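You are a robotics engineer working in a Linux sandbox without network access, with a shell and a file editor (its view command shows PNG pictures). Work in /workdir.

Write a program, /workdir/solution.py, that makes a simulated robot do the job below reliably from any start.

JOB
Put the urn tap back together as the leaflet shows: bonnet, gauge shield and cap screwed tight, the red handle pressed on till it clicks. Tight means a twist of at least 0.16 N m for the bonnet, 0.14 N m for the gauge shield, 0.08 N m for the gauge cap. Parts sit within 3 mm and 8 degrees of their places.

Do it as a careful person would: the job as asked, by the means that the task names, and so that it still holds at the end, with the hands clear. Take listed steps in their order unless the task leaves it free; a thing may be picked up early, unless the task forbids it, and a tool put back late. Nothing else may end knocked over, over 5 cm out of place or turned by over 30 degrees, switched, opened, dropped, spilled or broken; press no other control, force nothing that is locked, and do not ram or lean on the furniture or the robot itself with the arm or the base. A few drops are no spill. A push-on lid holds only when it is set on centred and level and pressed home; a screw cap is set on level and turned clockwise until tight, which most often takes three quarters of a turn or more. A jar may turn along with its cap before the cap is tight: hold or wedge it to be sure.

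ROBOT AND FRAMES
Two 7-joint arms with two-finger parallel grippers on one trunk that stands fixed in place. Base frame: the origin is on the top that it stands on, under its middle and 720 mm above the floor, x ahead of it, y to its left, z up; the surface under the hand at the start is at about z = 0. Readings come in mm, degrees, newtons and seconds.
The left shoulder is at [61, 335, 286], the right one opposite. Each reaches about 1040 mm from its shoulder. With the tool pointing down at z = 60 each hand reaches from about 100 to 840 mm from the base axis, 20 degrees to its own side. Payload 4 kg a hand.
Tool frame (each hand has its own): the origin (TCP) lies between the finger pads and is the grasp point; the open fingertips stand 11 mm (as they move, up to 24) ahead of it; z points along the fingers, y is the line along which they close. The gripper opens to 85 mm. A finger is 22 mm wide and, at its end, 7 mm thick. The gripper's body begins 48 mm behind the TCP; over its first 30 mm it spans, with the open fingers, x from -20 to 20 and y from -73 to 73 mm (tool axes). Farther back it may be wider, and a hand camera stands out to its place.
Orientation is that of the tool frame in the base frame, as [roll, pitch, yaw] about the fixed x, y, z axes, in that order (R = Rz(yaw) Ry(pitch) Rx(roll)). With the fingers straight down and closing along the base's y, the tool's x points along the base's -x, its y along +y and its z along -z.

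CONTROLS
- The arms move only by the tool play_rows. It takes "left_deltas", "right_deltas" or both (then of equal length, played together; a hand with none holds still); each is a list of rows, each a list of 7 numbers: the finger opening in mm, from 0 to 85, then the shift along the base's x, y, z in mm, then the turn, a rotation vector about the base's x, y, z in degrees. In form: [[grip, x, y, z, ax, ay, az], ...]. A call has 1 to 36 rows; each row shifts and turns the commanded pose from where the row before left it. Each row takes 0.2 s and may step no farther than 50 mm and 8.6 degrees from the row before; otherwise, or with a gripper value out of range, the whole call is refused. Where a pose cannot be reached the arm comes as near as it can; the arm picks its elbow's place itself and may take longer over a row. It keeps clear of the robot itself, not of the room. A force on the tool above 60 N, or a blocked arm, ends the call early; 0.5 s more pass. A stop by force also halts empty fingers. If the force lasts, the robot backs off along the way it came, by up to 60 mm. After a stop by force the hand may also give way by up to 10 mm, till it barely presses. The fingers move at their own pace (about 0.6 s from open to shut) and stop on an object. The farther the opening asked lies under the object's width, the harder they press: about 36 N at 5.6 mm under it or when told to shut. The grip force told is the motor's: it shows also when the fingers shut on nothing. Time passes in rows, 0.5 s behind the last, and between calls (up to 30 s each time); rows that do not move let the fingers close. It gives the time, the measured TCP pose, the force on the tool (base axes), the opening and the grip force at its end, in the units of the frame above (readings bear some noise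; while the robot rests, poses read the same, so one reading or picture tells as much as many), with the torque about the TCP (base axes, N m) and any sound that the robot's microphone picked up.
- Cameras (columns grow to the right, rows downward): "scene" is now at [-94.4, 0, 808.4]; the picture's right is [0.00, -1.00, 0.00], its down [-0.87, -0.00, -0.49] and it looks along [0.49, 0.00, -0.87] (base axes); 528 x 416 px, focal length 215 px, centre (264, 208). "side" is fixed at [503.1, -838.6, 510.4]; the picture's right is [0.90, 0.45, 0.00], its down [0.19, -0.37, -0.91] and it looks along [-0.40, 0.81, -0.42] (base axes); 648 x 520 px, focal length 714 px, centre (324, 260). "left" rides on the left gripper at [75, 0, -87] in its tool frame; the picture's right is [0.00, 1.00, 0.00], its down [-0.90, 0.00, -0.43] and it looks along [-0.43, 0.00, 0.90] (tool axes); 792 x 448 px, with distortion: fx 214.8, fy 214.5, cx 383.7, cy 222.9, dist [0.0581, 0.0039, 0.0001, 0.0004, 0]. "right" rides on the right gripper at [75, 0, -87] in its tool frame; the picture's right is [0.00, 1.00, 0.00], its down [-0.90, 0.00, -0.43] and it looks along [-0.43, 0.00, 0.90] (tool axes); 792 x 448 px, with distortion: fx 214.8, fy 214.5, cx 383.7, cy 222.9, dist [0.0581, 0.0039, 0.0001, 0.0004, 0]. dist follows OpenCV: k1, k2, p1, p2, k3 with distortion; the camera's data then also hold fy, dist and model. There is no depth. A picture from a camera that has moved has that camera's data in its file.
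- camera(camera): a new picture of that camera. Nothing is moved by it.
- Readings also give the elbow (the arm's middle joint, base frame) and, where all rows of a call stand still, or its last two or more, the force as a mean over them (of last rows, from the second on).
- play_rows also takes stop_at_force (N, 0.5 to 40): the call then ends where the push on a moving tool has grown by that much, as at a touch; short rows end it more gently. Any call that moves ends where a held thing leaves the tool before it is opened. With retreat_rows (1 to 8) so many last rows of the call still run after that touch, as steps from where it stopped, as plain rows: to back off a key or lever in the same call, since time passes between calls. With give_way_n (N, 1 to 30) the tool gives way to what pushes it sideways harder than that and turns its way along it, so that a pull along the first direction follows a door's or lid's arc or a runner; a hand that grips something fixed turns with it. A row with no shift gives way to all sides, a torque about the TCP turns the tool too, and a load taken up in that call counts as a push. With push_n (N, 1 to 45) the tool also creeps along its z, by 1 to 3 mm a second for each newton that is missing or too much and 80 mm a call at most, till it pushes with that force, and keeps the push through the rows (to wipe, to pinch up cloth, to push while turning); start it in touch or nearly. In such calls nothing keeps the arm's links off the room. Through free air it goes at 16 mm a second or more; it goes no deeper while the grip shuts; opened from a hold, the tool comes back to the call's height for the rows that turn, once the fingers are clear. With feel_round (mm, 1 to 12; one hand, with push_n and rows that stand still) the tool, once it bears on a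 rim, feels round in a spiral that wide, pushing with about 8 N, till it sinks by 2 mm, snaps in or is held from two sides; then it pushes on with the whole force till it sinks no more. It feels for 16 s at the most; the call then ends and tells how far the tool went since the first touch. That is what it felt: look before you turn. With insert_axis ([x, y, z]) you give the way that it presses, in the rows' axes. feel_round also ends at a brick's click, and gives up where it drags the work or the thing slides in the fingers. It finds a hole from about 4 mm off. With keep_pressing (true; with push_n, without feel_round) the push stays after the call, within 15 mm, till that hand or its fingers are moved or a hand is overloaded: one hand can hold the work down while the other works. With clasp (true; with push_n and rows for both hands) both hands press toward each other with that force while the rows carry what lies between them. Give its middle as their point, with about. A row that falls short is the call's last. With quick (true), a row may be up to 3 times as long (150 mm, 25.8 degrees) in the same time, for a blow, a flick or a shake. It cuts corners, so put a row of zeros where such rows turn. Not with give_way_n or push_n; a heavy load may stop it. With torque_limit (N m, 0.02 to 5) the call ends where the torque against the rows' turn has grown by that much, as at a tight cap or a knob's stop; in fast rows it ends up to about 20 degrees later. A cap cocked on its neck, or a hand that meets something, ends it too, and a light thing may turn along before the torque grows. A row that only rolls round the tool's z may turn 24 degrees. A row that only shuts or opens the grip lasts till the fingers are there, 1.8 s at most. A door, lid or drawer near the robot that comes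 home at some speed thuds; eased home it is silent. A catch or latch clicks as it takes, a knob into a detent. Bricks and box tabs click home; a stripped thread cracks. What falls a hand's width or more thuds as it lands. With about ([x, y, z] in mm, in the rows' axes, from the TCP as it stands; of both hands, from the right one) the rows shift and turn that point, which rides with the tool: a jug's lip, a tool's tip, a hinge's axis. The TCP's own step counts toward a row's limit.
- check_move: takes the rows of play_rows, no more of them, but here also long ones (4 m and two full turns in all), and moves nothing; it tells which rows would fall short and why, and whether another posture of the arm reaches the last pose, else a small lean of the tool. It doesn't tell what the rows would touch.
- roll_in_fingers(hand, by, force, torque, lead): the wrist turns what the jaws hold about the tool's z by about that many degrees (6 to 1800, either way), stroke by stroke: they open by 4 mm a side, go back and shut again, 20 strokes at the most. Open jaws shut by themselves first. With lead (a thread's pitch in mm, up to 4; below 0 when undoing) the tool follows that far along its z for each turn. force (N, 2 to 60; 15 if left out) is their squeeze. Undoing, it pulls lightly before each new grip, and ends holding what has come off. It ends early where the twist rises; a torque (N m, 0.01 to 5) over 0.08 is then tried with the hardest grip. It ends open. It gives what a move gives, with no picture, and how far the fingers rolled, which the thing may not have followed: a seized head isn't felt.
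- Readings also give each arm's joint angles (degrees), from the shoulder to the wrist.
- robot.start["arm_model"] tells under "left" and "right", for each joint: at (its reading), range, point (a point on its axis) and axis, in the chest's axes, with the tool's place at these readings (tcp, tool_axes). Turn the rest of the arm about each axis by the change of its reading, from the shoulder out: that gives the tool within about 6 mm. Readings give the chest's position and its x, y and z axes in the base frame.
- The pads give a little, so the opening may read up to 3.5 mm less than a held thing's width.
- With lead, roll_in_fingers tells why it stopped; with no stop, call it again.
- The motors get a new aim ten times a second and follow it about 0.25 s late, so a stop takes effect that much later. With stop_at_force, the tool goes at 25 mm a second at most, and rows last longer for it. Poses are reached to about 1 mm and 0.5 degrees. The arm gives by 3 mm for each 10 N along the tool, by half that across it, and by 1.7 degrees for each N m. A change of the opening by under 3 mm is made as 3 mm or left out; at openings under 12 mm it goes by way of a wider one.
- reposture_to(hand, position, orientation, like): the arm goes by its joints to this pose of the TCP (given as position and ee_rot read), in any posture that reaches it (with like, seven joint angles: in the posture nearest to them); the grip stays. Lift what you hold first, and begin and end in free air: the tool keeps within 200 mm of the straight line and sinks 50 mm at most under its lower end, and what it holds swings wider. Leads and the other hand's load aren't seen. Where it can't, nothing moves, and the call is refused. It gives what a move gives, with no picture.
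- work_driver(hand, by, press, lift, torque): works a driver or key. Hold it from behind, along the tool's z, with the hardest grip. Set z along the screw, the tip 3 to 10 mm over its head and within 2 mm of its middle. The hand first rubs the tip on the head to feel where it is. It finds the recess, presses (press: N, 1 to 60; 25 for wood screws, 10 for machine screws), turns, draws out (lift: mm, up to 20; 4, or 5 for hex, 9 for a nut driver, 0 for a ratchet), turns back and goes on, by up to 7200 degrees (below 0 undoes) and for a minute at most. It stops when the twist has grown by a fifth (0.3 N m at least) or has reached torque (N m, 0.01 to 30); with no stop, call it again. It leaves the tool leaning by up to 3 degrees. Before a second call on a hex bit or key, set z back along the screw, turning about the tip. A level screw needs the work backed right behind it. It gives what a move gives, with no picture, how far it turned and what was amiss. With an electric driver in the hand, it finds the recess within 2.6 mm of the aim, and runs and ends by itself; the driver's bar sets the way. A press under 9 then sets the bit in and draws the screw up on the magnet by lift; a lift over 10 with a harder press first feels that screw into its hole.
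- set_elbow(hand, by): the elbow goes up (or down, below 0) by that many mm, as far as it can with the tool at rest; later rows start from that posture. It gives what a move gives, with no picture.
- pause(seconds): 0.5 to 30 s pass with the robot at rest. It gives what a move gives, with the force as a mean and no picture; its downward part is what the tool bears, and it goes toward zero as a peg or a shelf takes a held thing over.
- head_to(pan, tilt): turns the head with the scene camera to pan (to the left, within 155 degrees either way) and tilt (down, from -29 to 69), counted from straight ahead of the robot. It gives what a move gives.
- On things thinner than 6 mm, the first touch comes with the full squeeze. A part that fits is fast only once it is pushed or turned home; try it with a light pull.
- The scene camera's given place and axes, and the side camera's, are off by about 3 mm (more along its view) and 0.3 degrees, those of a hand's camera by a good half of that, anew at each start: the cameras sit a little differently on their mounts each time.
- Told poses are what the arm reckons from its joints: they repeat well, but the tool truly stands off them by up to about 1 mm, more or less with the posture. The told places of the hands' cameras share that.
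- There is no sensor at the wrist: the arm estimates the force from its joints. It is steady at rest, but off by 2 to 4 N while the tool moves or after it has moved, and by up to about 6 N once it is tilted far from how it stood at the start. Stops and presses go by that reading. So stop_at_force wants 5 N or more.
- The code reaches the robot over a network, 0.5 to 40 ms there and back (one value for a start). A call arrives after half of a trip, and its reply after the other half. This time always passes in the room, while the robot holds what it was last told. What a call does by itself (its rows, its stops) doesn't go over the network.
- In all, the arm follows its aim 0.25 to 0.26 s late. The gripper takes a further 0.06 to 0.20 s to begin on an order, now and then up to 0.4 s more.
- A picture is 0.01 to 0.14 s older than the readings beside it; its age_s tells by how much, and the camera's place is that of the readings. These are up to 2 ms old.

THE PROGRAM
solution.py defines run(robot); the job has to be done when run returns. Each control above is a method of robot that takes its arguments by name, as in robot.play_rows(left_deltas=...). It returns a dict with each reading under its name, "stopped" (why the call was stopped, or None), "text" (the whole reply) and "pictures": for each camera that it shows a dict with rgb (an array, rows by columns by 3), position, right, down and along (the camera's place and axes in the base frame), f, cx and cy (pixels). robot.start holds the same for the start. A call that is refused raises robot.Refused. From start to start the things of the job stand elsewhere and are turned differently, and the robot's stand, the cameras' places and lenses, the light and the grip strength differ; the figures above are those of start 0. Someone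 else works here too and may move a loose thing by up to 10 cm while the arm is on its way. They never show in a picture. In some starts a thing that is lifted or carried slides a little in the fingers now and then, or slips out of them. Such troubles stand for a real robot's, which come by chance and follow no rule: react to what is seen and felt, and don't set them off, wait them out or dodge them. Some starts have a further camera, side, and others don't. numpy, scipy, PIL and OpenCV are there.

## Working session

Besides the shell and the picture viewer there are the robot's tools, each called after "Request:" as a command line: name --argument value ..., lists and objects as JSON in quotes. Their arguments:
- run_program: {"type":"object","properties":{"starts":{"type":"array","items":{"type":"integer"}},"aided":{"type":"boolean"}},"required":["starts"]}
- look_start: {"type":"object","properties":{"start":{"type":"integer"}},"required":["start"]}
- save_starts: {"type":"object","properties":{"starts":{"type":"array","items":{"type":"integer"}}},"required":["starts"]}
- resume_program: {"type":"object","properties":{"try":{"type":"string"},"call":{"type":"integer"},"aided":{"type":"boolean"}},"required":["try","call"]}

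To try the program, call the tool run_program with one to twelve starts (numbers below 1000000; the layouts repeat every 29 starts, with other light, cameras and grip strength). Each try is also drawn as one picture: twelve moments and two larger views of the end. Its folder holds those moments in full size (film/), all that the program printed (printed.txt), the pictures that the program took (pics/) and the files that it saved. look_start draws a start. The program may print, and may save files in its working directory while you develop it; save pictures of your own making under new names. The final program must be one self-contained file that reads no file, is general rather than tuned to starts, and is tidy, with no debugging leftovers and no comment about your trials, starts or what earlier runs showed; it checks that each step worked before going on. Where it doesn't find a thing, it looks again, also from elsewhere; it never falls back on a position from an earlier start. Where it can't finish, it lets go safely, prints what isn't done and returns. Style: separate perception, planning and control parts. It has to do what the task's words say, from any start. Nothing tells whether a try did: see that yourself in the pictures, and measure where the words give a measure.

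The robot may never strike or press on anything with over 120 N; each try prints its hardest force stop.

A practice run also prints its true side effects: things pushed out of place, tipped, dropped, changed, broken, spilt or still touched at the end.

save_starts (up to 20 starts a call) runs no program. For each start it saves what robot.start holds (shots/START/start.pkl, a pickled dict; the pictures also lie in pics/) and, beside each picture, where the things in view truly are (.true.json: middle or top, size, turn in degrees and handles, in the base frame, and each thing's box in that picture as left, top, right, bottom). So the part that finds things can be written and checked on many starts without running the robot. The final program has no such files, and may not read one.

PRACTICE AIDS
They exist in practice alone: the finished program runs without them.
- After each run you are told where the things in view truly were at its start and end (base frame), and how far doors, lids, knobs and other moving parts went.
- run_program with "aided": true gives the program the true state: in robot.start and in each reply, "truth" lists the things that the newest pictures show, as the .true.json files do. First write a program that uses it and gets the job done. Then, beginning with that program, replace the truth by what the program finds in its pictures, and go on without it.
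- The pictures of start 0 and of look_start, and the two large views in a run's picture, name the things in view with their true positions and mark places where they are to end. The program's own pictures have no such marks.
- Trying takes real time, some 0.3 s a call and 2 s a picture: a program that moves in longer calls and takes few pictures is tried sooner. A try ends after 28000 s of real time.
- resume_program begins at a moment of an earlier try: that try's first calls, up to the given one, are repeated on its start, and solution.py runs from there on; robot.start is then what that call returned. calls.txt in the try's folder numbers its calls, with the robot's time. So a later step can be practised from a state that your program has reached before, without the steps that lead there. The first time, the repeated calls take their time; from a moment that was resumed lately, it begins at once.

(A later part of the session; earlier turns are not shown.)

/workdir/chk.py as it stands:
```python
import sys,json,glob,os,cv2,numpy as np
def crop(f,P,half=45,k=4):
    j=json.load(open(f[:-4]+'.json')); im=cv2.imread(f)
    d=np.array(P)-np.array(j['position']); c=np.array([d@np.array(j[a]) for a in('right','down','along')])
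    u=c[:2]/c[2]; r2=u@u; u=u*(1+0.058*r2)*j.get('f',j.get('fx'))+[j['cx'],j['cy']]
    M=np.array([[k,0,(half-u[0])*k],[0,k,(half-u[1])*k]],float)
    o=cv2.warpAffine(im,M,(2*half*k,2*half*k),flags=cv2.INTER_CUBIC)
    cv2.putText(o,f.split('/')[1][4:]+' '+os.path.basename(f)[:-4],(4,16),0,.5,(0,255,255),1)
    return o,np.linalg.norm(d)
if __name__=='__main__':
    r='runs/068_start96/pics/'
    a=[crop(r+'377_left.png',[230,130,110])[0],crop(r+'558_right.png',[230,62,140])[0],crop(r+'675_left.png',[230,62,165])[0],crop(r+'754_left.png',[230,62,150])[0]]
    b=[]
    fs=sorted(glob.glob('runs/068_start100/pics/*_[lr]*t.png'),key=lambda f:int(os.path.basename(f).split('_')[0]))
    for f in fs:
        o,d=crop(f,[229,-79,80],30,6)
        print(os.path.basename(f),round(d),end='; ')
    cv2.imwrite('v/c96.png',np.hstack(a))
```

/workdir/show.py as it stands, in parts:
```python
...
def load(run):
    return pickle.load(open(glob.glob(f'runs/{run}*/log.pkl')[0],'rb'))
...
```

Request:
run_program --starts '[108,109,110,111,112,113,114,115,116,117,118,119]'

```text
start 108: the program ran to its end; ended at 1517 s after 822 calls; force stops 0; side effects: none; picture: runs/069_start108/film.png
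truly, at the start (base frame, mm): seat cup middle [126.0, 103.0, 11.0], turned 56.0 degrees; valve stem middle [95.0, 149.0, 26.0], turned -137.0 degrees; valve spring middle [212.0, -227.0, 8.0], turned -175.0 degrees; gauge seal middle [89.0, -128.0, 4.0], turned -31.0 degrees; sight tube middle [292.0, 118.0, 54.0], turned -91.0 degrees; bonnet middle [167.0, 175.0, 21.0], turned -121.0 degrees; tap handle middle [370.0, 238.0, 9.0], turned -138.0 degrees; gauge shield middle [116.0, 27.0, 14.0], turned 138.0 degrees; gauge cap middle [102.0, -30.0, 8.0], turned 136.0 degrees; leaflet middle [442.0, -70.0, 133.0], turned -93.0 degrees; draining block middle [292.0, 143.0, 9.0], turned -91.0 degrees; spacer bush middle [336.0, -403.0, 8.0], turned -91.0 degrees
truly, at the end (base frame, mm): seat cup middle [231.0, -11.0, 69.0], turned 24.0 degrees; valve stem middle [230.0, -11.0, 92.0], turned -167.0 degrees; valve spring middle [231.0, -10.0, 92.0], turned 106.0 degrees; gauge seal middle [230.0, -79.0, 70.0], turned -11.0 degrees; sight tube middle [230.0, -79.0, 124.0], turned -90.0 degrees; bonnet middle [230.0, -11.0, 85.0], turned -134.0 degrees; tap handle middle [230.0, -11.0, 132.0], turned -91.0 degrees; gauge shield middle [229.0, -79.0, 130.0], turned 15.0 degrees; gauge cap middle [229.0, -79.0, 180.0], turned -180.0 degrees; leaflet middle [506.0, -710.0, 133.0], turned -91.0 degrees; wash arm middle [280.0, -707.0, 13.0], turned -91.0 degrees; rinse arm middle [352.0, -708.0, 10.0], turned -91.0 degrees; folded blue t-shirt middle [160.0, 542.0, 31.0], turned -89.0 degrees; folded blue t-shirt middle [161.0, 534.0, 10.0], turned -92.0 degrees; thrust washer middle [335.0, -468.0, 3.0], turned -91.0 degrees; wash jet middle [222.0, -453.0, 17.0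], turned -91.0 degrees
valve spring: it has slipped out of the fingers

start 109: the program ran to its end; ended at 1579 s after 899 calls; force stops 0; side effects: none; picture: runs/069_start109/film.png
truly, at the start (base frame, mm): seat cup middle [78.0, -44.0, 11.0], turned -104.0 degrees; valve stem middle [309.0, 268.0, 26.0], turned 2.0 degrees; valve spring middle [240.0, -172.0, 8.0], turned -8.0 degrees; gauge seal middle [106.0, -88.0, 4.0], turned -166.0 degrees; sight tube middle [127.0, 167.0, 54.0], turned -90.0 degrees; bonnet middle [65.0, -138.0, 21.0], turned 176.0 degrees; tap handle middle [105.0, 47.0, 9.0], turned 169.0 degrees; gauge shield middle [258.0, 332.0, 14.0], turned 159.0 degrees; gauge cap middle [157.0, -259.0, 8.0], turned -11.0 degrees; leaflet middle [453.0, 12.0, 133.0], turned -91.0 degrees; wash jet middle [267.0, -339.0, 17.0], turned -91.0 degrees; spacer bush middle [336.0, -332.0, 8.0], turned -91.0 degrees; wash jet middle [267.0, -383.0, 17.0], turned -91.0 degrees; wash jet middle [222.0, -339.0, 17.0], turned -91.0 degrees; thrust washer middle [335.0, -397.0, 3.0], turned -91.0 degrees; wash jet middle [222.0, -383.0, 17.0], turned -91.0 degrees
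truly, at the end (base frame, mm): seat cup middle [230.0, 59.0, 69.0], turned -46.0 degrees; valve stem middle [230.0, 59.0, 92.0], turned -28.0 degrees; valve spring middle [230.0, 59.0, 92.0], turned -11.0 degrees; gauge seal middle [229.0, -8.0, 70.0], turned -109.0 degrees; sight tube middle [230.0, -9.0, 124.0], turned -91.0 degrees; bonnet middle [230.0, 59.0, 85.0], turned -139.0 degrees; tap handle middle [230.0, 59.0, 132.0], turned -91.0 degrees; gauge shield middle [229.0, -9.0, 130.0], turned -22.0 degrees; gauge cap middle [229.0, -9.0, 180.0], turned -82.0 degrees; leaflet middle [506.0, -639.0, 133.0], turned -91.0 degrees; wash arm middle [280.0, -636.0, 13.0], turned -91.0 degrees; rinse arm middle [352.0, -637.0, 10.0], turned -91.0 degrees; folded blue t-shirt middle [160.0, 613.0, 31.0], turned -89.0 degrees; folded blue t-shirt middle [161.0, 604.0, 10.0], turned -92.0 degrees; clean-out stopper middle [260.0, -933.0, 17.0], turned -91.0 degrees; nozzle block middle [216.0, -911.0, 8.0], turned -91.0 degrees
gauge shield: it has slipped out of the fingers

start 110: the program ran to its end; ended at 1387 s after 744 calls; force stops 0; side effects: none; picture: runs/069_start110/film.png
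truly, at the start (base frame, mm): seat cup middle [85.0, -194.0, 11.0], turned 152.0 degrees; valve stem middle [128.0, -37.0, 26.0], turned -127.0 degrees; valve spring middle [219.0, -217.0, 8.0], turned -5.0 degrees; gauge seal middle [195.0, -183.0, 4.0], turned 112.0 degrees; sight tube middle [260.0, 152.0, 54.0], turned -83.0 degrees; bonnet middle [120.0, -110.0, 21.0], turned -90.0 degrees; tap handle middle [57.0, 185.0, 9.0], turned -43.0 degrees; gauge shield middle [98.0, 89.0, 14.0], turned -69.0 degrees; gauge cap middle [271.0, -284.0, 8.0], turned -1.0 degrees; leaflet middle [453.0, -62.0, 133.0], turned -91.0 degrees; spacer bush middle [336.0, -403.0, 8.0], turned -91.0 degrees; thrust washer middle [335.0, -468.0, 3.0], turned -91.0 degrees; wash jet middle [268.0, -410.0, 17.0], turned -91.0 degrees; wash jet middle [267.0, -454.0, 17.0], turned -91.0 degrees; wash jet middle [223.0, -409.0, 17.0], turned -91.0 degrees; wash jet middle [222.0, -453.0, 17.0], turned -91.0 degrees
truly, at the end (base frame, mm): seat cup middle [231.0, -12.0, 69.0], turned 135.0 degrees; valve stem middle [231.0, -12.0, 92.0], turned -143.0 degrees; valve spring middle [231.0, -12.0, 92.0], turned -9.0 degrees; gauge seal middle [229.0, -80.0, 70.0], turned 155.0 degrees; sight tube middle [230.0, -80.0, 124.0], turned -83.0 degrees; bonnet middle [230.0, -11.0, 85.0], turned -61.0 degrees; tap handle middle [231.0, -12.0, 132.0], turned -91.0 degrees; gauge shield middle [229.0, -79.0, 130.0], turned 24.0 degrees; gauge cap middle [229.0, -79.0, 180.0], turned 15.0 degrees; leaflet middle [506.0, -710.0, 133.0], turned -91.0 degrees; wash arm middle [280.0, -707.0, 13.0], turned -91.0 degrees; rinse arm middle [352.0, -708.0, 10.0], turned -91.0 degrees; folded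 blue t-shirt middle [160.0, 542.0, 31.0], turned -89.0 degrees; folded blue t-shirt middle [161.0, 534.0, 10.0], turned -92.0 degrees; thrust washer middle [335.0, -468.0, 3.0], turned -91.0 degrees; wash jet middle [222.0, -453.0, 17.0], turned -91.0 degrees
seat cup: it has slid in the fingers
valve stem: it has slipped out of the fingers

start 111: the program ran to its end; ended at 1382 s after 746 calls; force stops 0; side effects: none; picture: runs/069_start111/film.png
truly, at the start (base frame, mm): seat cup middle [132.0, -18.0, 11.0], turned 145.0 degrees; valve stem middle [39.0, 246.0, 26.0], turned 163.0 degrees; valve spring middle [131.0, 40.0, 8.0], turned -137.0 degrees; gauge seal middle [66.0, -25.0, 4.0], turned -141.0 degrees; sight tube middle [191.0, 346.0, 54.0], turned -77.0 degrees; bonnet middle [-13.0, 210.0, 21.0], turned 166.0 degrees; tap handle middle [306.0, 489.0, 9.0], turned 15.0 degrees; gauge shield middle [-6.0, 434.0, 14.0], turned -93.0 degrees; gauge cap middle [197.0, -50.0, 8.0], turned 136.0 degrees; leaflet middle [383.0, 139.0, 133.0], turned -91.0 degrees; spacer bush middle [265.0, -191.0, 8.0], turned -91.0 degrees; wash jet middle [197.0, -198.0, 17.0], turned -91.0 degrees; draining block middle [185.0, 370.0, 9.0], turned -77.0 degrees
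truly, at the end (base frame, mm): seat cup middle [159.0, 201.0, 69.0], turned 70.0 degrees; valve stem middle [159.0, 201.0, 92.0], turned 117.0 degrees; valve spring middle [160.0, 200.0, 92.0], turned -139.0 degrees; gauge seal middle [158.0, 133.0, 70.0], turned 160.0 degrees; bonnet middle [159.0, 201.0, 85.0], turned 121.0 degrees; tap handle middle [159.0, 201.0, 132.0], turned 89.0 degrees; gauge shield middle [159.0, 133.0, 130.0], turned 23.0 degrees; gauge cap middle [159.0, 133.0, 180.0], turned 155.0 degrees; leaflet middle [435.0, -498.0, 133.0], turned -91.0 degrees; clean-out stopper middle [190.0, -792.0, 17.0], turned -91.0 degrees; rinse arm middle [281.0, -496.0, 10.0], turned -91.0 degrees; nozzle block middle [145.0, -769.0, 8.0], turned -91.0 degrees; folded blue t-shirt middle [89.0, 754.0, 31.0], turned -89.0 degrees; wash arm middle [209.0, -495.0, 13.0], turned -91.0 degrees; folded blue t-shirt middle [90.0, 746.0, 10.0], turned -92.0 degrees

start 112: the program ran to its end; ended at 1299 s after 731 calls; force stops 0; side effects: none; picture: runs/069_start112/film.png
truly, at the start (base frame, mm): seat cup middle [148.0, -108.0, 11.0], turned 139.0 degrees; valve stem middle [372.0, 216.0, 26.0], turned -170.0 degrees; valve spring middle [87.0, -64.0, 8.0], turned 99.0 degrees; gauge seal middle [388.0, -356.0, 4.0], turned -162.0 degrees; sight tube middle [229.0, 73.0, 54.0], turned -106.0 degrees; bonnet middle [121.0, 166.0, 21.0], turned -19.0 degrees; tap handle middle [204.0, 206.0, 9.0], turned 131.0 degrees; gauge shield middle [42.0, 212.0, 14.0], turned 35.0 degrees; gauge cap middle [99.0, -168.0, 8.0], turned -90.0 degrees; leaflet middle [453.0, -59.0, 133.0], turned -91.0 degrees; spacer bush middle [336.0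, -403.0, 8.0], turned -91.0 degrees; wash jet middle [268.0, -410.0, 17.0], turned -91.0 degrees; thrust washer middle [335.0, -468.0, 3.0], turned -91.0 degrees; wash jet middle [267.0, -454.0, 17.0], turned -91.0 degrees; wash jet middle [223.0, -409.0, 17.0], turned -91.0 degrees; draining block middle [236.0, 97.0, 9.0], turned -106.0 degrees
truly, at the end (base frame, mm): 
valve stem: it has slid in the fingers
gauge seal: it has slipped out of the fingers

start 113: the program ran to its end; ended at 1317 s after 726 calls; force stops 0; side effects: none; picture: runs/069_start113/film.png
truly, at the start (base frame, mm): seat cup middle [200.0, -289.0, 11.0], turned -51.0 degrees; valve stem middle [226.0, 245.0, 26.0], turned 48.0 degrees; valve spring middle [99.0, -187.0, 8.0], turned 159.0 degrees; gauge seal middle [116.0, -145.0, 4.0], turned -73.0 degrees; sight tube middle [253.0, 94.0, 54.0], turned -107.0 degrees; bonnet middle [36.0, 190.0, 21.0], turned 87.0 degrees; tap handle middle [143.0, 209.0, 9.0], turned -166.0 degrees; gauge shield middle [121.0, 106.0, 14.0], turned 160.0 degrees; gauge cap middle [81.0, -239.0, 8.0], turned -174.0 degrees; leaflet middle [449.0, -87.0, 133.0], turned -87.0 degrees; thrust washer middle [335.0, -468.0, 3.0], turned -91.0 degrees; spacer bush middle [336.0, -403.0, 8.0], turned -91.0 degrees; wash jet middle [267.0, -454.0, 17.0], turned -91.0 degrees; wash jet middle [268.0, -410.0, 17.0], turned -91.0 degrees; leaflet middle [506.0, -710.0, 133.0], turned -91.0 degrees; wash jet middle [222.0, -453.0, 17.0], turned -91.0 degrees
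truly, at the end (base frame, mm): seat cup middle [230.0, -11.0, 69.0], turned -38.0 degrees; valve stem middle [230.0, -11.0, 92.0], turned 32.0 degrees; valve spring middle [230.0, -13.0, 92.0], turned 160.0 degrees; gauge seal middle [230.0, -79.0, 70.0], turned -61.0 degrees; sight tube middle [230.0, -80.0, 124.0], turned -122.0 degrees; bonnet middle [230.0, -11.0, 85.0], turned 13.0 degrees; tap handle middle [230.0, -11.0, 132.0], turned -91.0 degrees; gauge shield middle [229.0, -79.0, 130.0], turned 143.0 degrees; gauge cap middle [229.0, -79.0, 180.0], turned 96.0 degrees; leaflet middle [506.0, -710.0, 133.0], turned -91.0 degrees; wash arm middle [280.0, -707.0, 13.0], turned -91.0 degrees; rinse arm middle [352.0, -708.0, 10.0], turned -91.0 degrees; folded blue t-shirt middle [160.0, 542.0, 31.0], turned -89.0 degrees; folded blue t-shirt middle [161.0, 534.0, 10.0], turned -92.0 degrees; wash jet middle [267.0, -454.0, 17.0], turned -91.0 degrees; thrust washer middle [335.0, -468.0, 3.0], turned -91.0 degrees
gauge seal: the fingers did not close on it

start 114: the program ran to its end; ended at 1308 s after 700 calls; force stops 0; side effects: none; picture: runs/069_start114/film.png
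truly, at the start (base frame, mm): seat cup middle [83.0, -217.0, 11.0], turned -13.0 degrees; valve stem middle [198.0, 184.0, 26.0], turned 14.0 degrees; valve spring middle [197.0, -146.0, 8.0], turned 160.0 degrees; gauge seal middle [100.0, 6.0, 4.0], turned -39.0 degrees; sight tube middle [241.0, 224.0, 54.0], turned -79.0 degrees; bonnet middle [146.0, -71.0, 21.0], turned 52.0 degrees; tap handle middle [34.0, 142.0, 9.0], turned 9.0 degrees; gauge shield middle [352.0, 313.0, 14.0], turned -47.0 degrees; gauge cap middle [147.0, 86.0, 8.0], turned -41.0 degrees; leaflet middle [453.0, 12.0, 133.0], turned -91.0 degrees; draining block middle [236.0, 248.0, 9.0], turned -79.0 degrees; spacer bush middle [336.0, -332.0, 8.0], turned -91.0 degrees; wash jet middle [267.0, -339.0, 17.0], turned -91.0 degrees; wash jet middle [222.0, -339.0, 17.0], turned -91.0 degrees; wash jet middle [267.0, -383.0, 17.0], turned -91.0 degrees; thrust washer middle [335.0, -397.0, 3.0], turned -91.0 degrees
truly, at the end (base frame, mm): seat cup middle [230.0, 59.0, 69.0], turned 30.0 degrees; valve stem middle [230.0, 60.0, 92.0], turned 29.0 degrees; valve spring middle [229.0, 60.0, 92.0], turned 170.0 degrees; gauge seal middle [230.0, -9.0, 70.0], turned 117.0 degrees; sight tube middle [229.0, -9.0, 124.0], turned -95.0 degrees; bonnet middle [230.0, 59.0, 85.0], turned 112.0 degrees; tap handle middle [230.0, 60.0, 132.0], turned 89.0 degrees; gauge shield middle [229.0, -9.0, 130.0], turned -13.0 degrees; gauge cap middle [229.0, -9.0, 180.0], turned -100.0 degrees; leaflet middle [506.0, -639.0, 133.0], turned -91.0 degrees; wash arm middle [280.0, -636.0, 13.0], turned -91.0 degrees; rinse arm middle [352.0, -637.0, 10.0], turned -91.0 degrees; folded blue t-shirt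 middle [160.0, 613.0, 31.0], turned -89.0 degrees; folded blue t-shirt middle [161.0, 604.0, 10.0], turned -92.0 degrees; clean-out stopper middle [260.0, -933.0, 17.0], turned -91.0 degrees; nozzle block middle [216.0, -911.0, 8.0], turned -91.0 degrees

start 115: the program ran to its end; ended at 1258 s after 675 calls; force stops 0; side effects: none; picture: runs/069_start115/film.png
truly, at the start (base frame, mm): seat cup middle [140.0, -121.0, 11.0], turned -159.0 degrees; valve stem middle [198.0, 305.0, 26.0], turned -138.0 degrees; valve spring middle [103.0, -27.0, 8.0], turned -2.0 degrees; gauge seal middle [186.0, -204.0, 4.0], turned -51.0 degrees; sight tube middle [291.0, 192.0, 54.0], turned -79.0 degrees; bonnet middle [335.0, 359.0, 21.0], turned -36.0 degrees; tap handle middle [55.0, 160.0, 9.0], turned 167.0 degrees; gauge shield middle [138.0, 84.0, 14.0], turned 150.0 degrees; gauge cap middle [278.0, -190.0, 8.0], turned -141.0 degrees; leaflet middle [453.0, 12.0, 133.0], turned -91.0 degrees; draining block middle [287.0, 217.0, 9.0], turned -79.0 degrees; spacer bush middle [336.0, -332.0, 8.0], turned -91.0 degrees; thrust washer middle [335.0, -397.0, 3.0], turned -91.0 degrees; wash jet middle [267.0, -339.0, 17.0], turned -91.0 degrees; jet block middle [222.0, -361.0, 8.0], turned -91.0 degrees; wash jet middle [177.0, -338.0, 17.0], turned -91.0 degrees
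truly, at the end (base frame, mm): seat cup middle [230.0, 60.0, 69.0], turned -107.0 degrees; valve stem middle [231.0, 60.0, 92.0], turned -153.0 degrees; valve spring middle [230.0, 59.0, 92.0], turned -16.0 degrees; gauge seal middle [229.0, -8.0, 70.0], turned -29.0 degrees; sight tube middle [229.0, -9.0, 124.0], turned -80.0 degrees; bonnet middle [230.0, 59.0, 85.0], turned -156.0 degrees; tap handle middle [231.0, 60.0, 132.0], turned 90.0 degrees; gauge shield middle [229.0, -9.0, 130.0], turned 149.0 degrees; gauge cap middle [229.0, -9.0, 180.0], turned -169.0 degrees; leaflet middle [506.0, -639.0, 133.0], turned -91.0 degrees; wash arm middle [280.0, -636.0, 13.0], turned -91.0 degrees; rinse arm middle [352.0, -637.0, 10.0], turned -91.0 degrees; folded blue t-shirt middle [160.0, 613.0, 31.0], turned -89.0 degrees; folded blue t-shirt middle [161.0, 604.0, 10.0], turned -92.0 degrees; clean-out stopper middle [260.0, -933.0, 17.0], turned -91.0 degrees; nozzle block middle [216.0, -911.0, 8.0], turned -91.0 degrees

start 116: the program ran to its end; ended at 1478 s after 926 calls; force stops 0; side effects: none; picture: runs/069_start116/film.png
truly, at the start (base frame, mm): seat cup middle [189.0, -318.0, 11.0], turned 25.0 degrees; valve stem middle [200.0, 214.0, 26.0], turned -23.0 degrees; valve spring middle [101.0, -91.0, 8.0], turned -131.0 degrees; sight tube middle [284.0, 138.0, 54.0], turned -91.0 degrees; bonnet middle [179.0, -99.0, 21.0], turned -130.0 degrees; tap handle middle [218.0, 79.0, 9.0], turned 73.0 degrees; gauge shield middle [403.0, 322.0, 14.0], turned -158.0 degrees; gauge cap middle [247.0, -179.0, 8.0], turned 151.0 degrees; leaflet middle [489.0, -24.0, 133.0], turned -91.0 degrees; spacer bush middle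 [371.0, -367.0, 8.0], turned -91.0 degrees; wash jet middle [303.0, -375.0, 17.0], turned -91.0 degrees; thrust washer middle [370.0, -432.0, 3.0], turned -91.0 degrees; wash jet middle [302.0, -419.0, 17.0], turned -91.0 degrees; wash jet middle [258.0, -374.0, 17.0], turned -91.0 degrees; wash jet middle [257.0, -418.0, 17.0], turned -91.0 degrees; jet block middle [258.0, -396.0, 8.0], turned -91.0 degrees
truly, at the end (base frame, mm): seat cup middle [265.0, 24.0, 69.0], turned 53.0 degrees; valve stem middle [265.0, 24.0, 92.0], turned -39.0 degrees; valve spring middle [266.0, 24.0, 92.0], turned -89.0 degrees; sight tube middle [265.0, -43.0, 124.0], turned -92.0 degrees; bonnet middle [266.0, 24.0, 85.0], turned -161.0 degrees; tap handle middle [265.0, 24.0, 132.0], turned -91.0 degrees; gauge shield middle [265.0, -44.0, 130.0], turned 157.0 degrees; gauge cap middle [265.0, -44.0, 180.0], turned 151.0 degrees; wash arm middle [315.0, -672.0, 13.0], turned -91.0 degrees; folded blue t-shirt middle [195.0, 578.0, 31.0], turned -89.0 degrees; rinse arm middle [387.0, -673.0, 10.0], turned -91.0 degrees; leaflet middle [541.0, -674.0, 133.0], turned -91.0 degrees; folded blue t-shirt middle [196.0, 569.0, 10.0], turned -92.0 degrees; wash jet middle [302.0, -419.0, 17.0], turned -91.0 degrees; wash jet middle [257.0, -418.0, 17.0], turned -91.0 degrees; thrust washer middle [370.0, -432.0, 3.0], turned -91.0 degrees
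gauge seal: it does not go in
sight tube: it does not go in

start 117: the program ran to its end; ended at 1292 s after 725 calls; force stops 0; side effects: none; picture: runs/069_start117/film.png
truly, at the start (base frame, mm): seat cup middle [139.0, -278.0, 11.0], turned 48.0 degrees; valve stem middle [287.0, 371.0, 26.0], turned -9.0 degrees; valve spring middle [188.0, -254.0, 8.0], turned -48.0 degrees; gauge seal middle [108.0, -183.0, 4.0], turned -5.0 degrees; sight tube middle [269.0, 217.0, 54.0], turned -83.0 degrees; bonnet middle [168.0, 145.0, 21.0], turned 90.0 degrees; tap handle middle [143.0, 291.0, 9.0], turned -16.0 degrees; gauge shield middle [66.0, 89.0, 14.0], turned 133.0 degrees; gauge cap middle [291.0, -220.0, 8.0], turned 3.0 degrees; leaflet middle [452.0, 6.0, 133.0], turned -93.0 degrees; spacer bush middle [336.0, -332.0, 8.0], turned -91.0 degrees; draining block middle [266.0, 242.0, 9.0], turned -83.0 degrees; thrust washer middle [335.0, -397.0, 3.0], turned -91.0 degrees; wash jet middle [267.0, -339.0, 17.0], turned -91.0 degrees; wash jet middle [267.0, -383.0, 17.0], turned -91.0 degrees; wash jet middle [222.0, -339.0, 17.0], turned -91.0 degrees
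truly, at the end (base frame, mm): seat cup middle [230.0, 60.0, 69.0], turned -57.0 degrees; valve spring middle [231.0, 59.0, 92.0], turned -33.0 degrees; gauge seal middle [230.0, -9.0, 70.0], turned 3.0 degrees; sight tube middle [229.0, -9.0, 124.0], turned -100.0 degrees; bonnet middle [230.0, 59.0, 85.0], turned 62.0 degrees; tap handle middle [230.0, 59.0, 132.0], turned -91.0 degrees; gauge shield middle [229.0, -9.0, 130.0], turned -2.0 degrees; gauge cap middle [229.0, -9.0, 180.0], turned -28.0 degrees; leaflet middle [506.0, -639.0, 133.0], turned -91.0 degrees; wash arm middle [280.0, -636.0, 13.0], turned -91.0 degrees; rinse arm middle [352.0, -637.0, 10.0], turned -91.0 degrees; folded blue t-shirt middle [160.0, 613.0, 31.0], turned -89.0 degrees; folded blue t-shirt middle [161.0, 604.0, 10.0], turned -92.0 degrees; clean-out stopper middle [260.0, -933.0, 17.0], turned -91.0 degrees; nozzle block middle [216.0, -911.0, 8.0], turned -91.0 degrees; wash jet middle [267.0, -383.0, 17.0], turned -91.0 degrees
gauge cap: the fingers did not close on it

start 118: the program ran to its end; ended at 1233 s after 703 calls; force stops 0; side effects: none; picture: runs/069_start118/film.png
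truly, at the start (base frame, mm): seat cup middle [215.0, -286.0, 11.0], turned -13.0 degrees; valve stem middle [50.0, 244.0, 26.0], turned 76.0 degrees; valve spring middle [46.0, -108.0, 8.0], turned 123.0 degrees; gauge seal middle [229.0, -237.0, 4.0], turned 96.0 degrees; sight tube middle [199.0, 159.0, 54.0], turned -61.0 degrees; bonnet middle [96.0, -35.0, 21.0], turned 92.0 degrees; tap handle middle [137.0, 74.0, 9.0], turned 117.0 degrees; gauge shield middle [263.0, 309.0, 14.0], turned -37.0 degrees; gauge cap middle [120.0, -195.0, 8.0], turned 96.0 degrees; leaflet middle [454.0, -76.0, 133.0], turned -92.0 degrees; thrust washer middle [335.0, -468.0, 3.0], turned -91.0 degrees; wash jet middle [267.0, -454.0, 17.0], turned -91.0 degrees; spacer bush middle [336.0, -403.0, 8.0], turned -91.0 degrees; wash jet middle [268.0, -410.0, 17.0], turned -91.0 degrees; wash jet middle [222.0, -453.0, 17.0], turned -91.0 degrees; leaflet middle [506.0, -710.0, 133.0], turned -91.0 degrees
truly, at the end (base frame, mm): seat cup middle [230.0, -11.0, 69.0], turned 15.0 degrees; valve stem middle [230.0, -11.0, 92.0], turned 90.0 degrees; valve spring middle [231.0, -10.0, 92.0], turned 166.0 degrees; gauge seal middle [229.0, -79.0, 70.0], turned 120.0 degrees; sight tube middle [229.0, -80.0, 124.0], turned -76.0 degrees; bonnet middle [230.0, -11.0, 85.0], turned 3.0 degrees; tap handle middle [230.0, -11.0, 132.0], turned 90.0 degrees; gauge shield middle [229.0, -79.0, 130.0], turned 23.0 degrees; gauge cap middle [229.0, -79.0, 180.0], turned 65.0 degrees; leaflet middle [506.0, -710.0, 133.0], turned -91.0 degrees; wash arm middle [280.0, -707.0, 13.0], turned -91.0 degrees; rinse arm middle [352.0, -708.0, 10.0], turned -91.0 degrees; folded blue t-shirt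 middle [160.0, 542.0, 31.0], turned -89.0 degrees; folded blue t-shirt middle [161.0, 534.0, 10.0], turned -92.0 degrees; thrust washer middle [335.0, -468.0, 3.0], turned -91.0 degrees; wash jet middle [177.0, -453.0, 17.0], turned -91.0 degrees
bonnet: the hand does not reach its place

start 119: the program ran to its end; ended at 1372 s after 733 calls; force stops 0; side effects: none; picture: runs/069_start119/film.png
truly, at the start (base frame, mm): seat cup middle [171.0, -274.0, 11.0], turned 87.0 degrees; valve stem middle [176.0, 183.0, 26.0], turned -158.0 degrees; valve spring middle [135.0, -222.0, 8.0], turned -135.0 degrees; gauge seal middle [342.0, -315.0, 4.0], turned 152.0 degrees; sight tube middle [254.0, 126.0, 54.0], turned -94.0 degrees; bonnet middle [122.0, 235.0, 21.0], turned -122.0 degrees; tap handle middle [134.0, 112.0, 9.0], turned -129.0 degrees; gauge shield middle [95.0, 51.0, 14.0], turned 140.0 degrees; gauge cap middle [82.0, -142.0, 8.0], turned -160.0 degrees; leaflet middle [453.0, -59.0, 133.0], turned -91.0 degrees; leaflet middle [506.0, -710.0, 133.0], turned -91.0 degrees; thrust washer middle [335.0, -468.0, 3.0], turned -91.0 degrees; spacer bush middle [336.0, -403.0, 8.0], turned -91.0 degrees; wash jet middle [267.0, -454.0, 17.0], turned -91.0 degrees; wash jet middle [268.0, -410.0, 17.0], turned -91.0 degrees; rinse arm middle [352.0, -708.0, 10.0], turned -91.0 degrees
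truly, at the end (base frame, mm): seat cup middle [231.0, -11.0, 69.0], turned 87.0 degrees; valve stem middle [231.0, -11.0, 92.0], turned 172.0 degrees; valve spring middle [231.0, -10.0, 92.0], turned -135.0 degrees; gauge seal middle [229.0, -80.0, 70.0], turned 121.0 degrees; sight tube middle [229.0, -80.0, 124.0], turned -95.0 degrees; bonnet middle [230.0, -11.0, 85.0], turned -168.0 degrees; tap handle middle [231.0, -11.0, 132.0], turned 89.0 degrees; gauge shield middle [229.0, -79.0, 130.0], turned -146.0 degrees; gauge cap middle [229.0, -79.0, 180.0], turned 31.0 degrees; leaflet middle [506.0, -710.0, 133.0], turned -91.0 degrees; wash arm middle [280.0, -707.0, 13.0], turned -91.0 degrees; rinse arm middle [352.0, -708.0, 10.0], turned -91.0 degrees; folded blue t-shirt middle [160.0, 542.0, 31.0], turned -89.0 degrees; folded blue t-shirt middle [161.0, 534.0, 10.0], turned -92.0 degrees; wash jet middle [267.0, -454.0, 17.0], turned -91.0 degrees; thrust washer middle [335.0, -468.0, 3.0], turned -91.0 degrees
gauge cap: it has slipped out of the fingers
```

View /workdir/runs/069_start112/film.png

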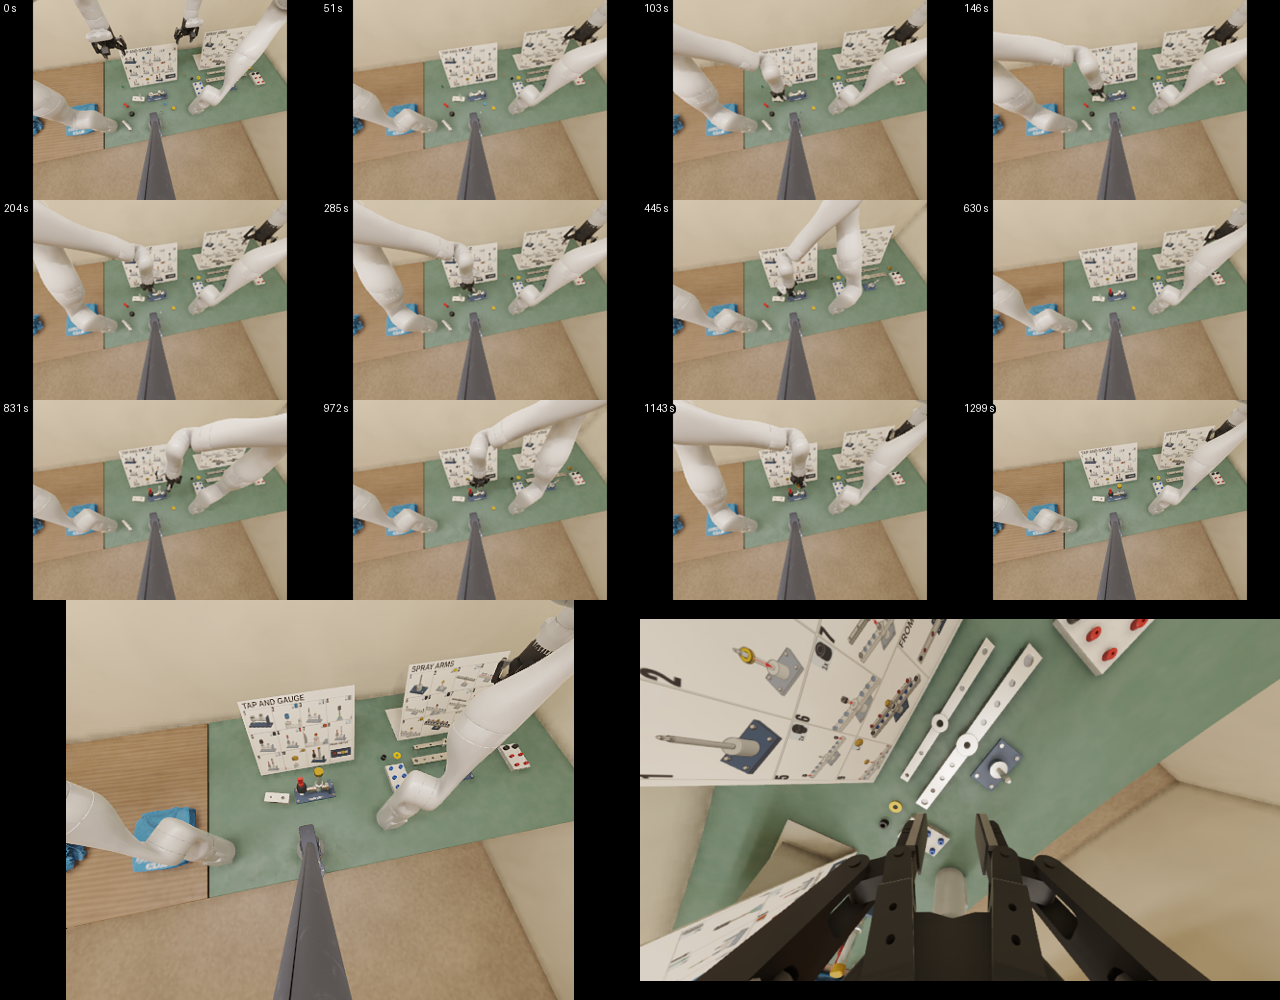

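```bash
cd /workdir; ls runs/069_start112; tail -12 runs/069_start112/calls.txt | cut -c1-200; cat > chk2.py <<'EOF'
from chk import *
def sheet(run,P,out,half=40,k=2.0,maxd=330,cols=11):
    fs=sorted(glob.glob(f'runs/{run}/pics/*_[lr]*t.png'),key=lambda f:int(os.path.basename(f).split('_')[0]))
    ims=[]
    for f in fs:
        j=json.load(open(f[:-4]+'.json'))
        d=np.array(P)-np.array(j['position'])
        if np.hypot(*d[:2])<12 and np.linalg.norm(d)<maxd:
            o,_=crop(f,P,half,4); o=cv2.resize(o,(240,240),interpolation=cv2.INTER_AREA); ims.append(o)
    return ims
if __name__=='__main__':
    rows=[sheet('069_start112',[230,-11,100],0)+sheet('069_start112',[229,-79,100],0),
          sheet('069_start111',[159,133,100],0)+sheet('069_start116',[265,-44,100],0)+sheet('069_start117',[230,59,100],0)]
    for n,ims in enumerate(rows):
        print(len(ims)); c=7
        ims+= [np.zeros_like(ims[0])]*(-len(ims)%c)
        cv2.imwrite(f'v/c069_{n}.png',np.vstack([np.hstack(ims[i:i+c]) for i in range(0,len(ims),c)]))
EOF
python3 chk2.py
```

```text
calls.txt
film
film.png
pics
printed.txt
solution.py
720 1282.6 s play_rows
721 1283.5 s play_rows
722 1283.5 s camera
723 1285.5 s play_rows
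724 1285.5 s camera
725 1286.4 s play_rows
726 1286.4 s check_move
727 1286.5 s check_move
728 1287.4 s play_rows
729 1295.3 s play_rows
730 1297.0 s play_rows
731 1299.1 s reposture_to
25
37
```

View /workdir/v/c069_0.png

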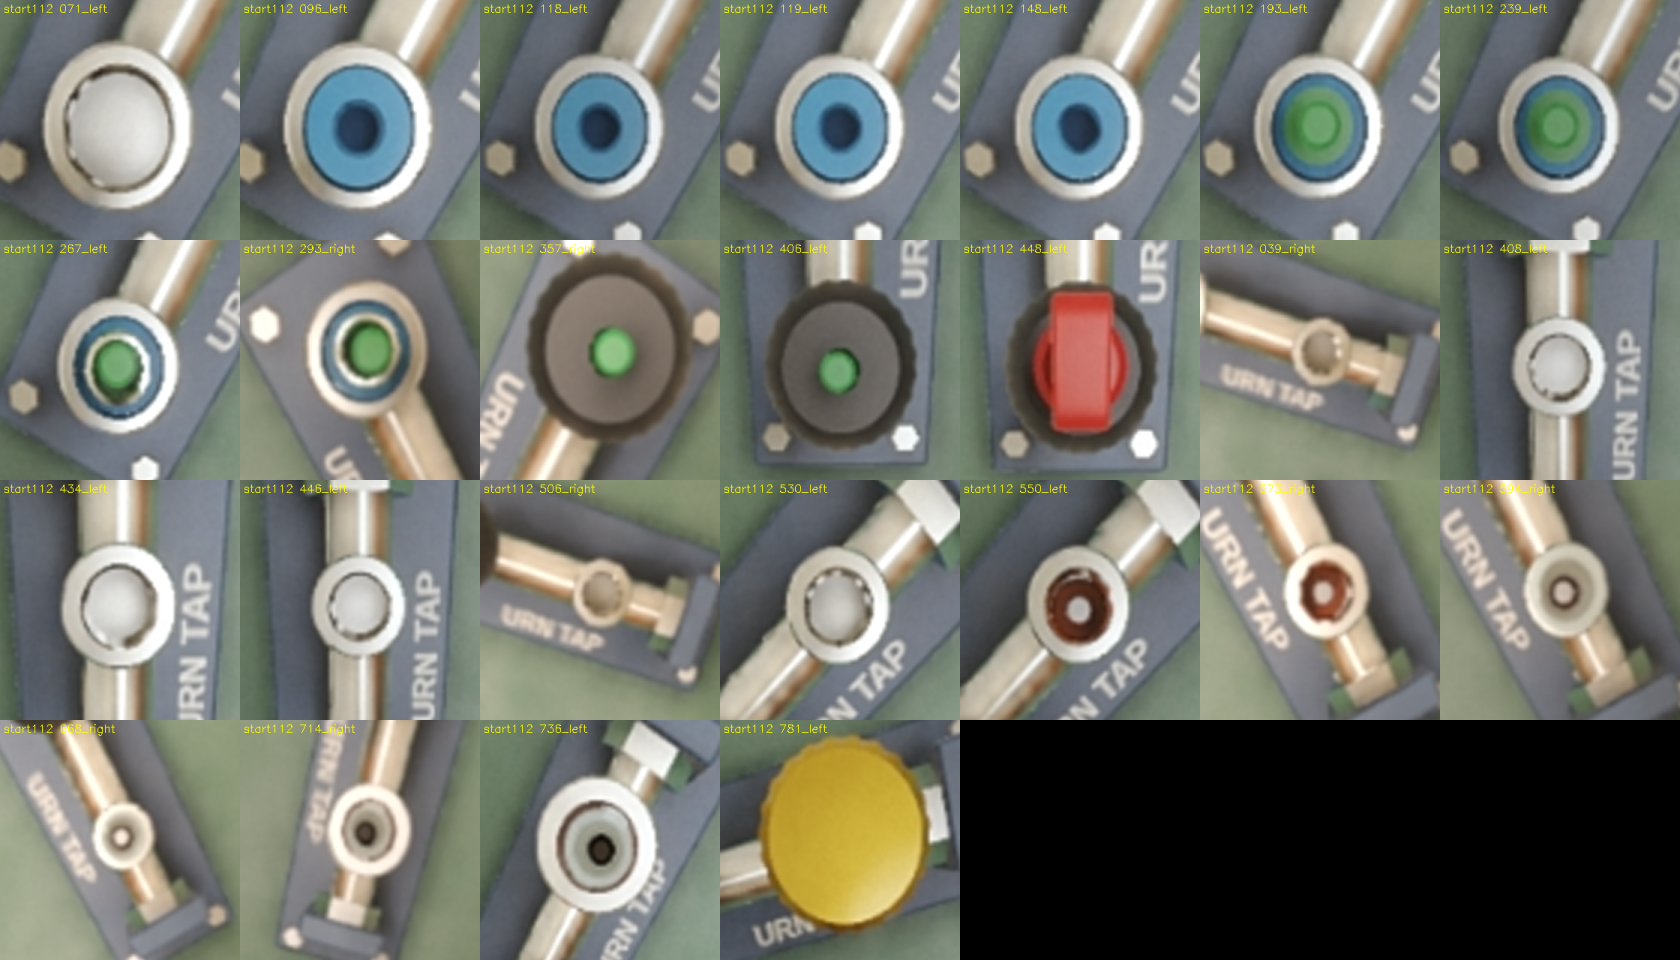

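View /workdir/v/c069_1.png

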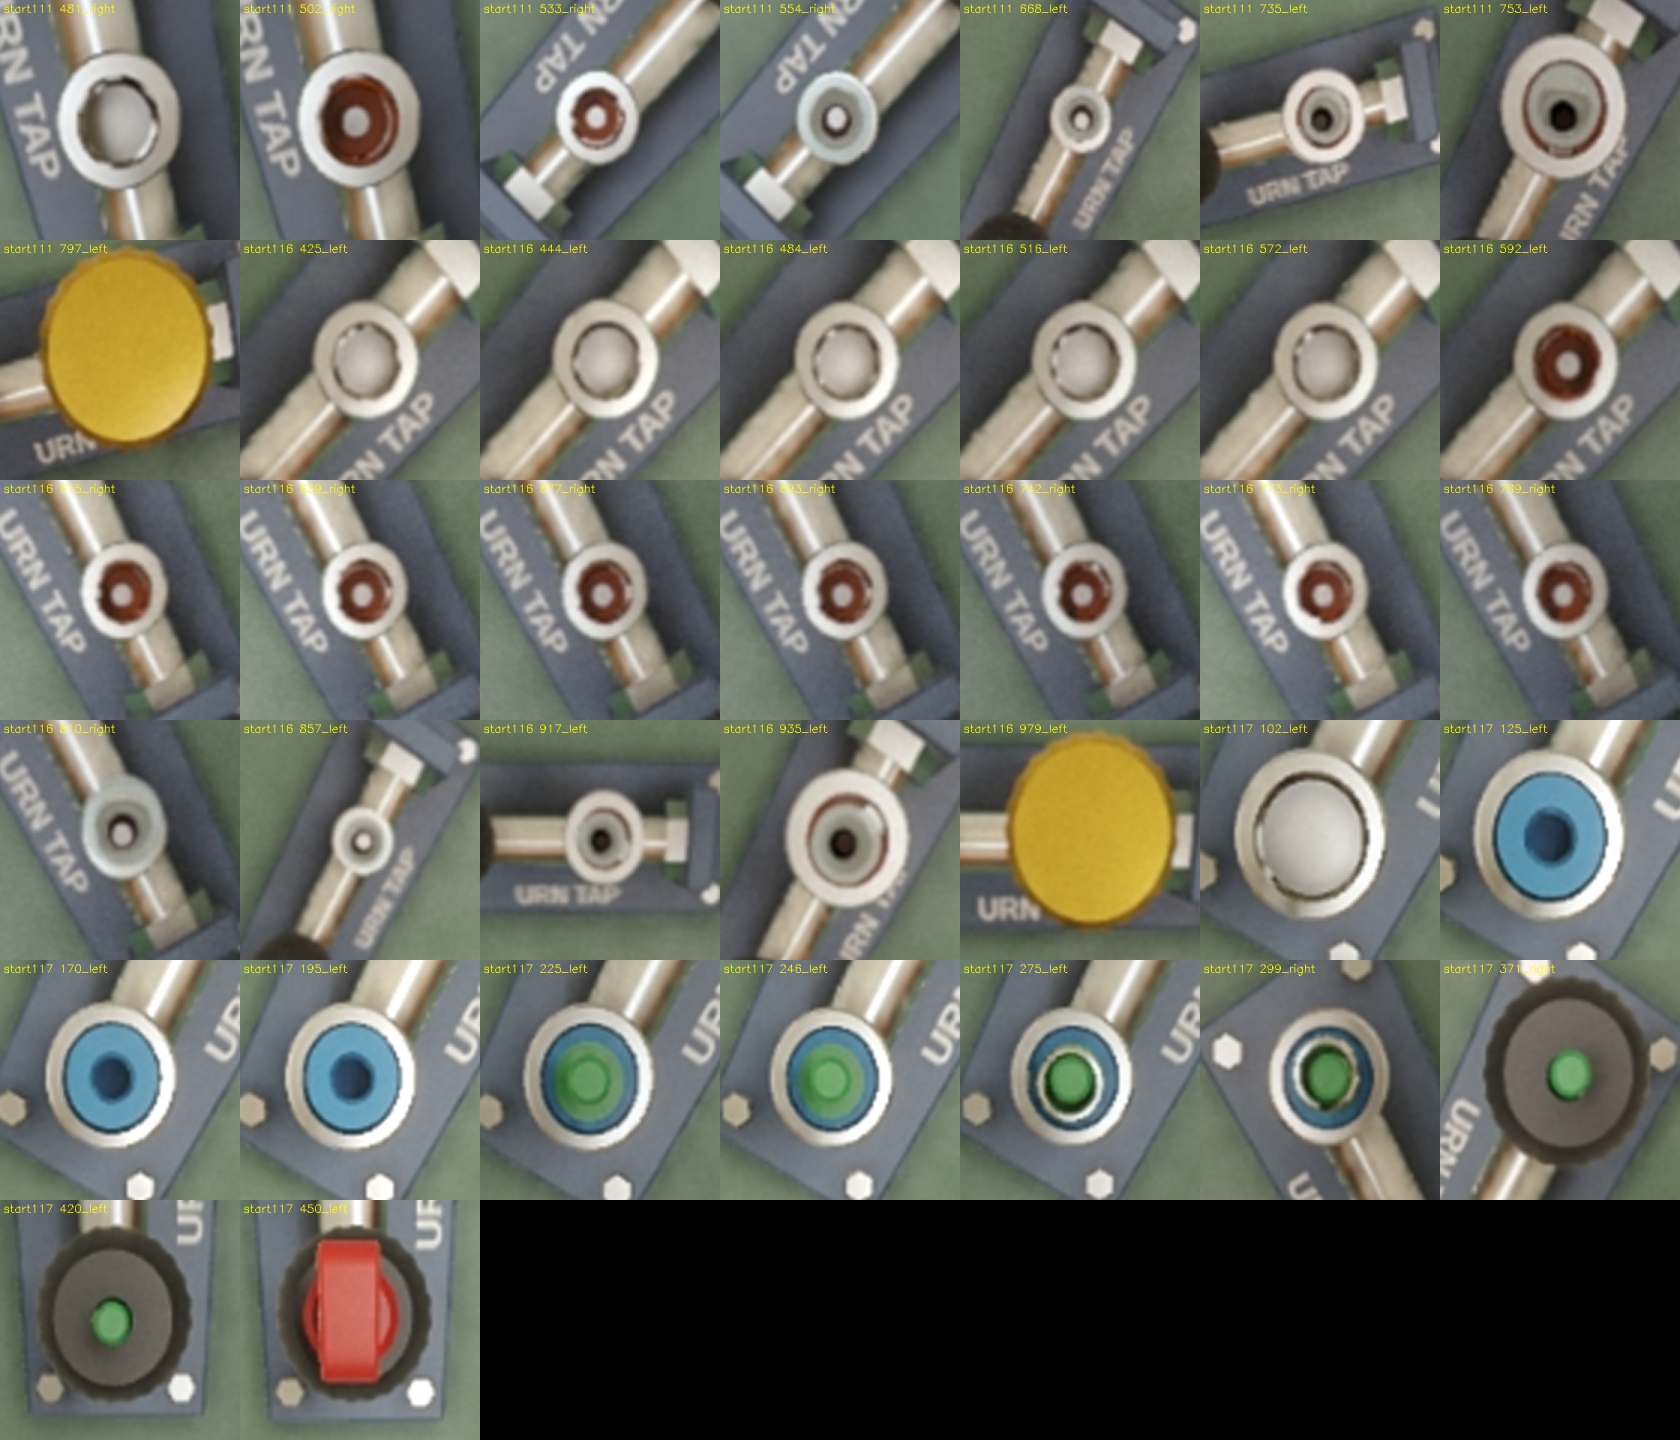

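```bash
cd /workdir; cmp solution.py runs/069_start119/solution.py && cmp solution.py runs/068_start95/solution.py && echo same; cat runs/068_start*/printed.txt runs/069_start*/printed.txt | sed 's/^[^:]*: //' | sort | uniq -c
```

```text
same
      2 it does not go in
      4 it has slid in the fingers
      7 it has slipped out of the fingers
      3 the fingers did not close on it
      1 the fingers met something on their way to it
      1 the hand does not reach its place
```

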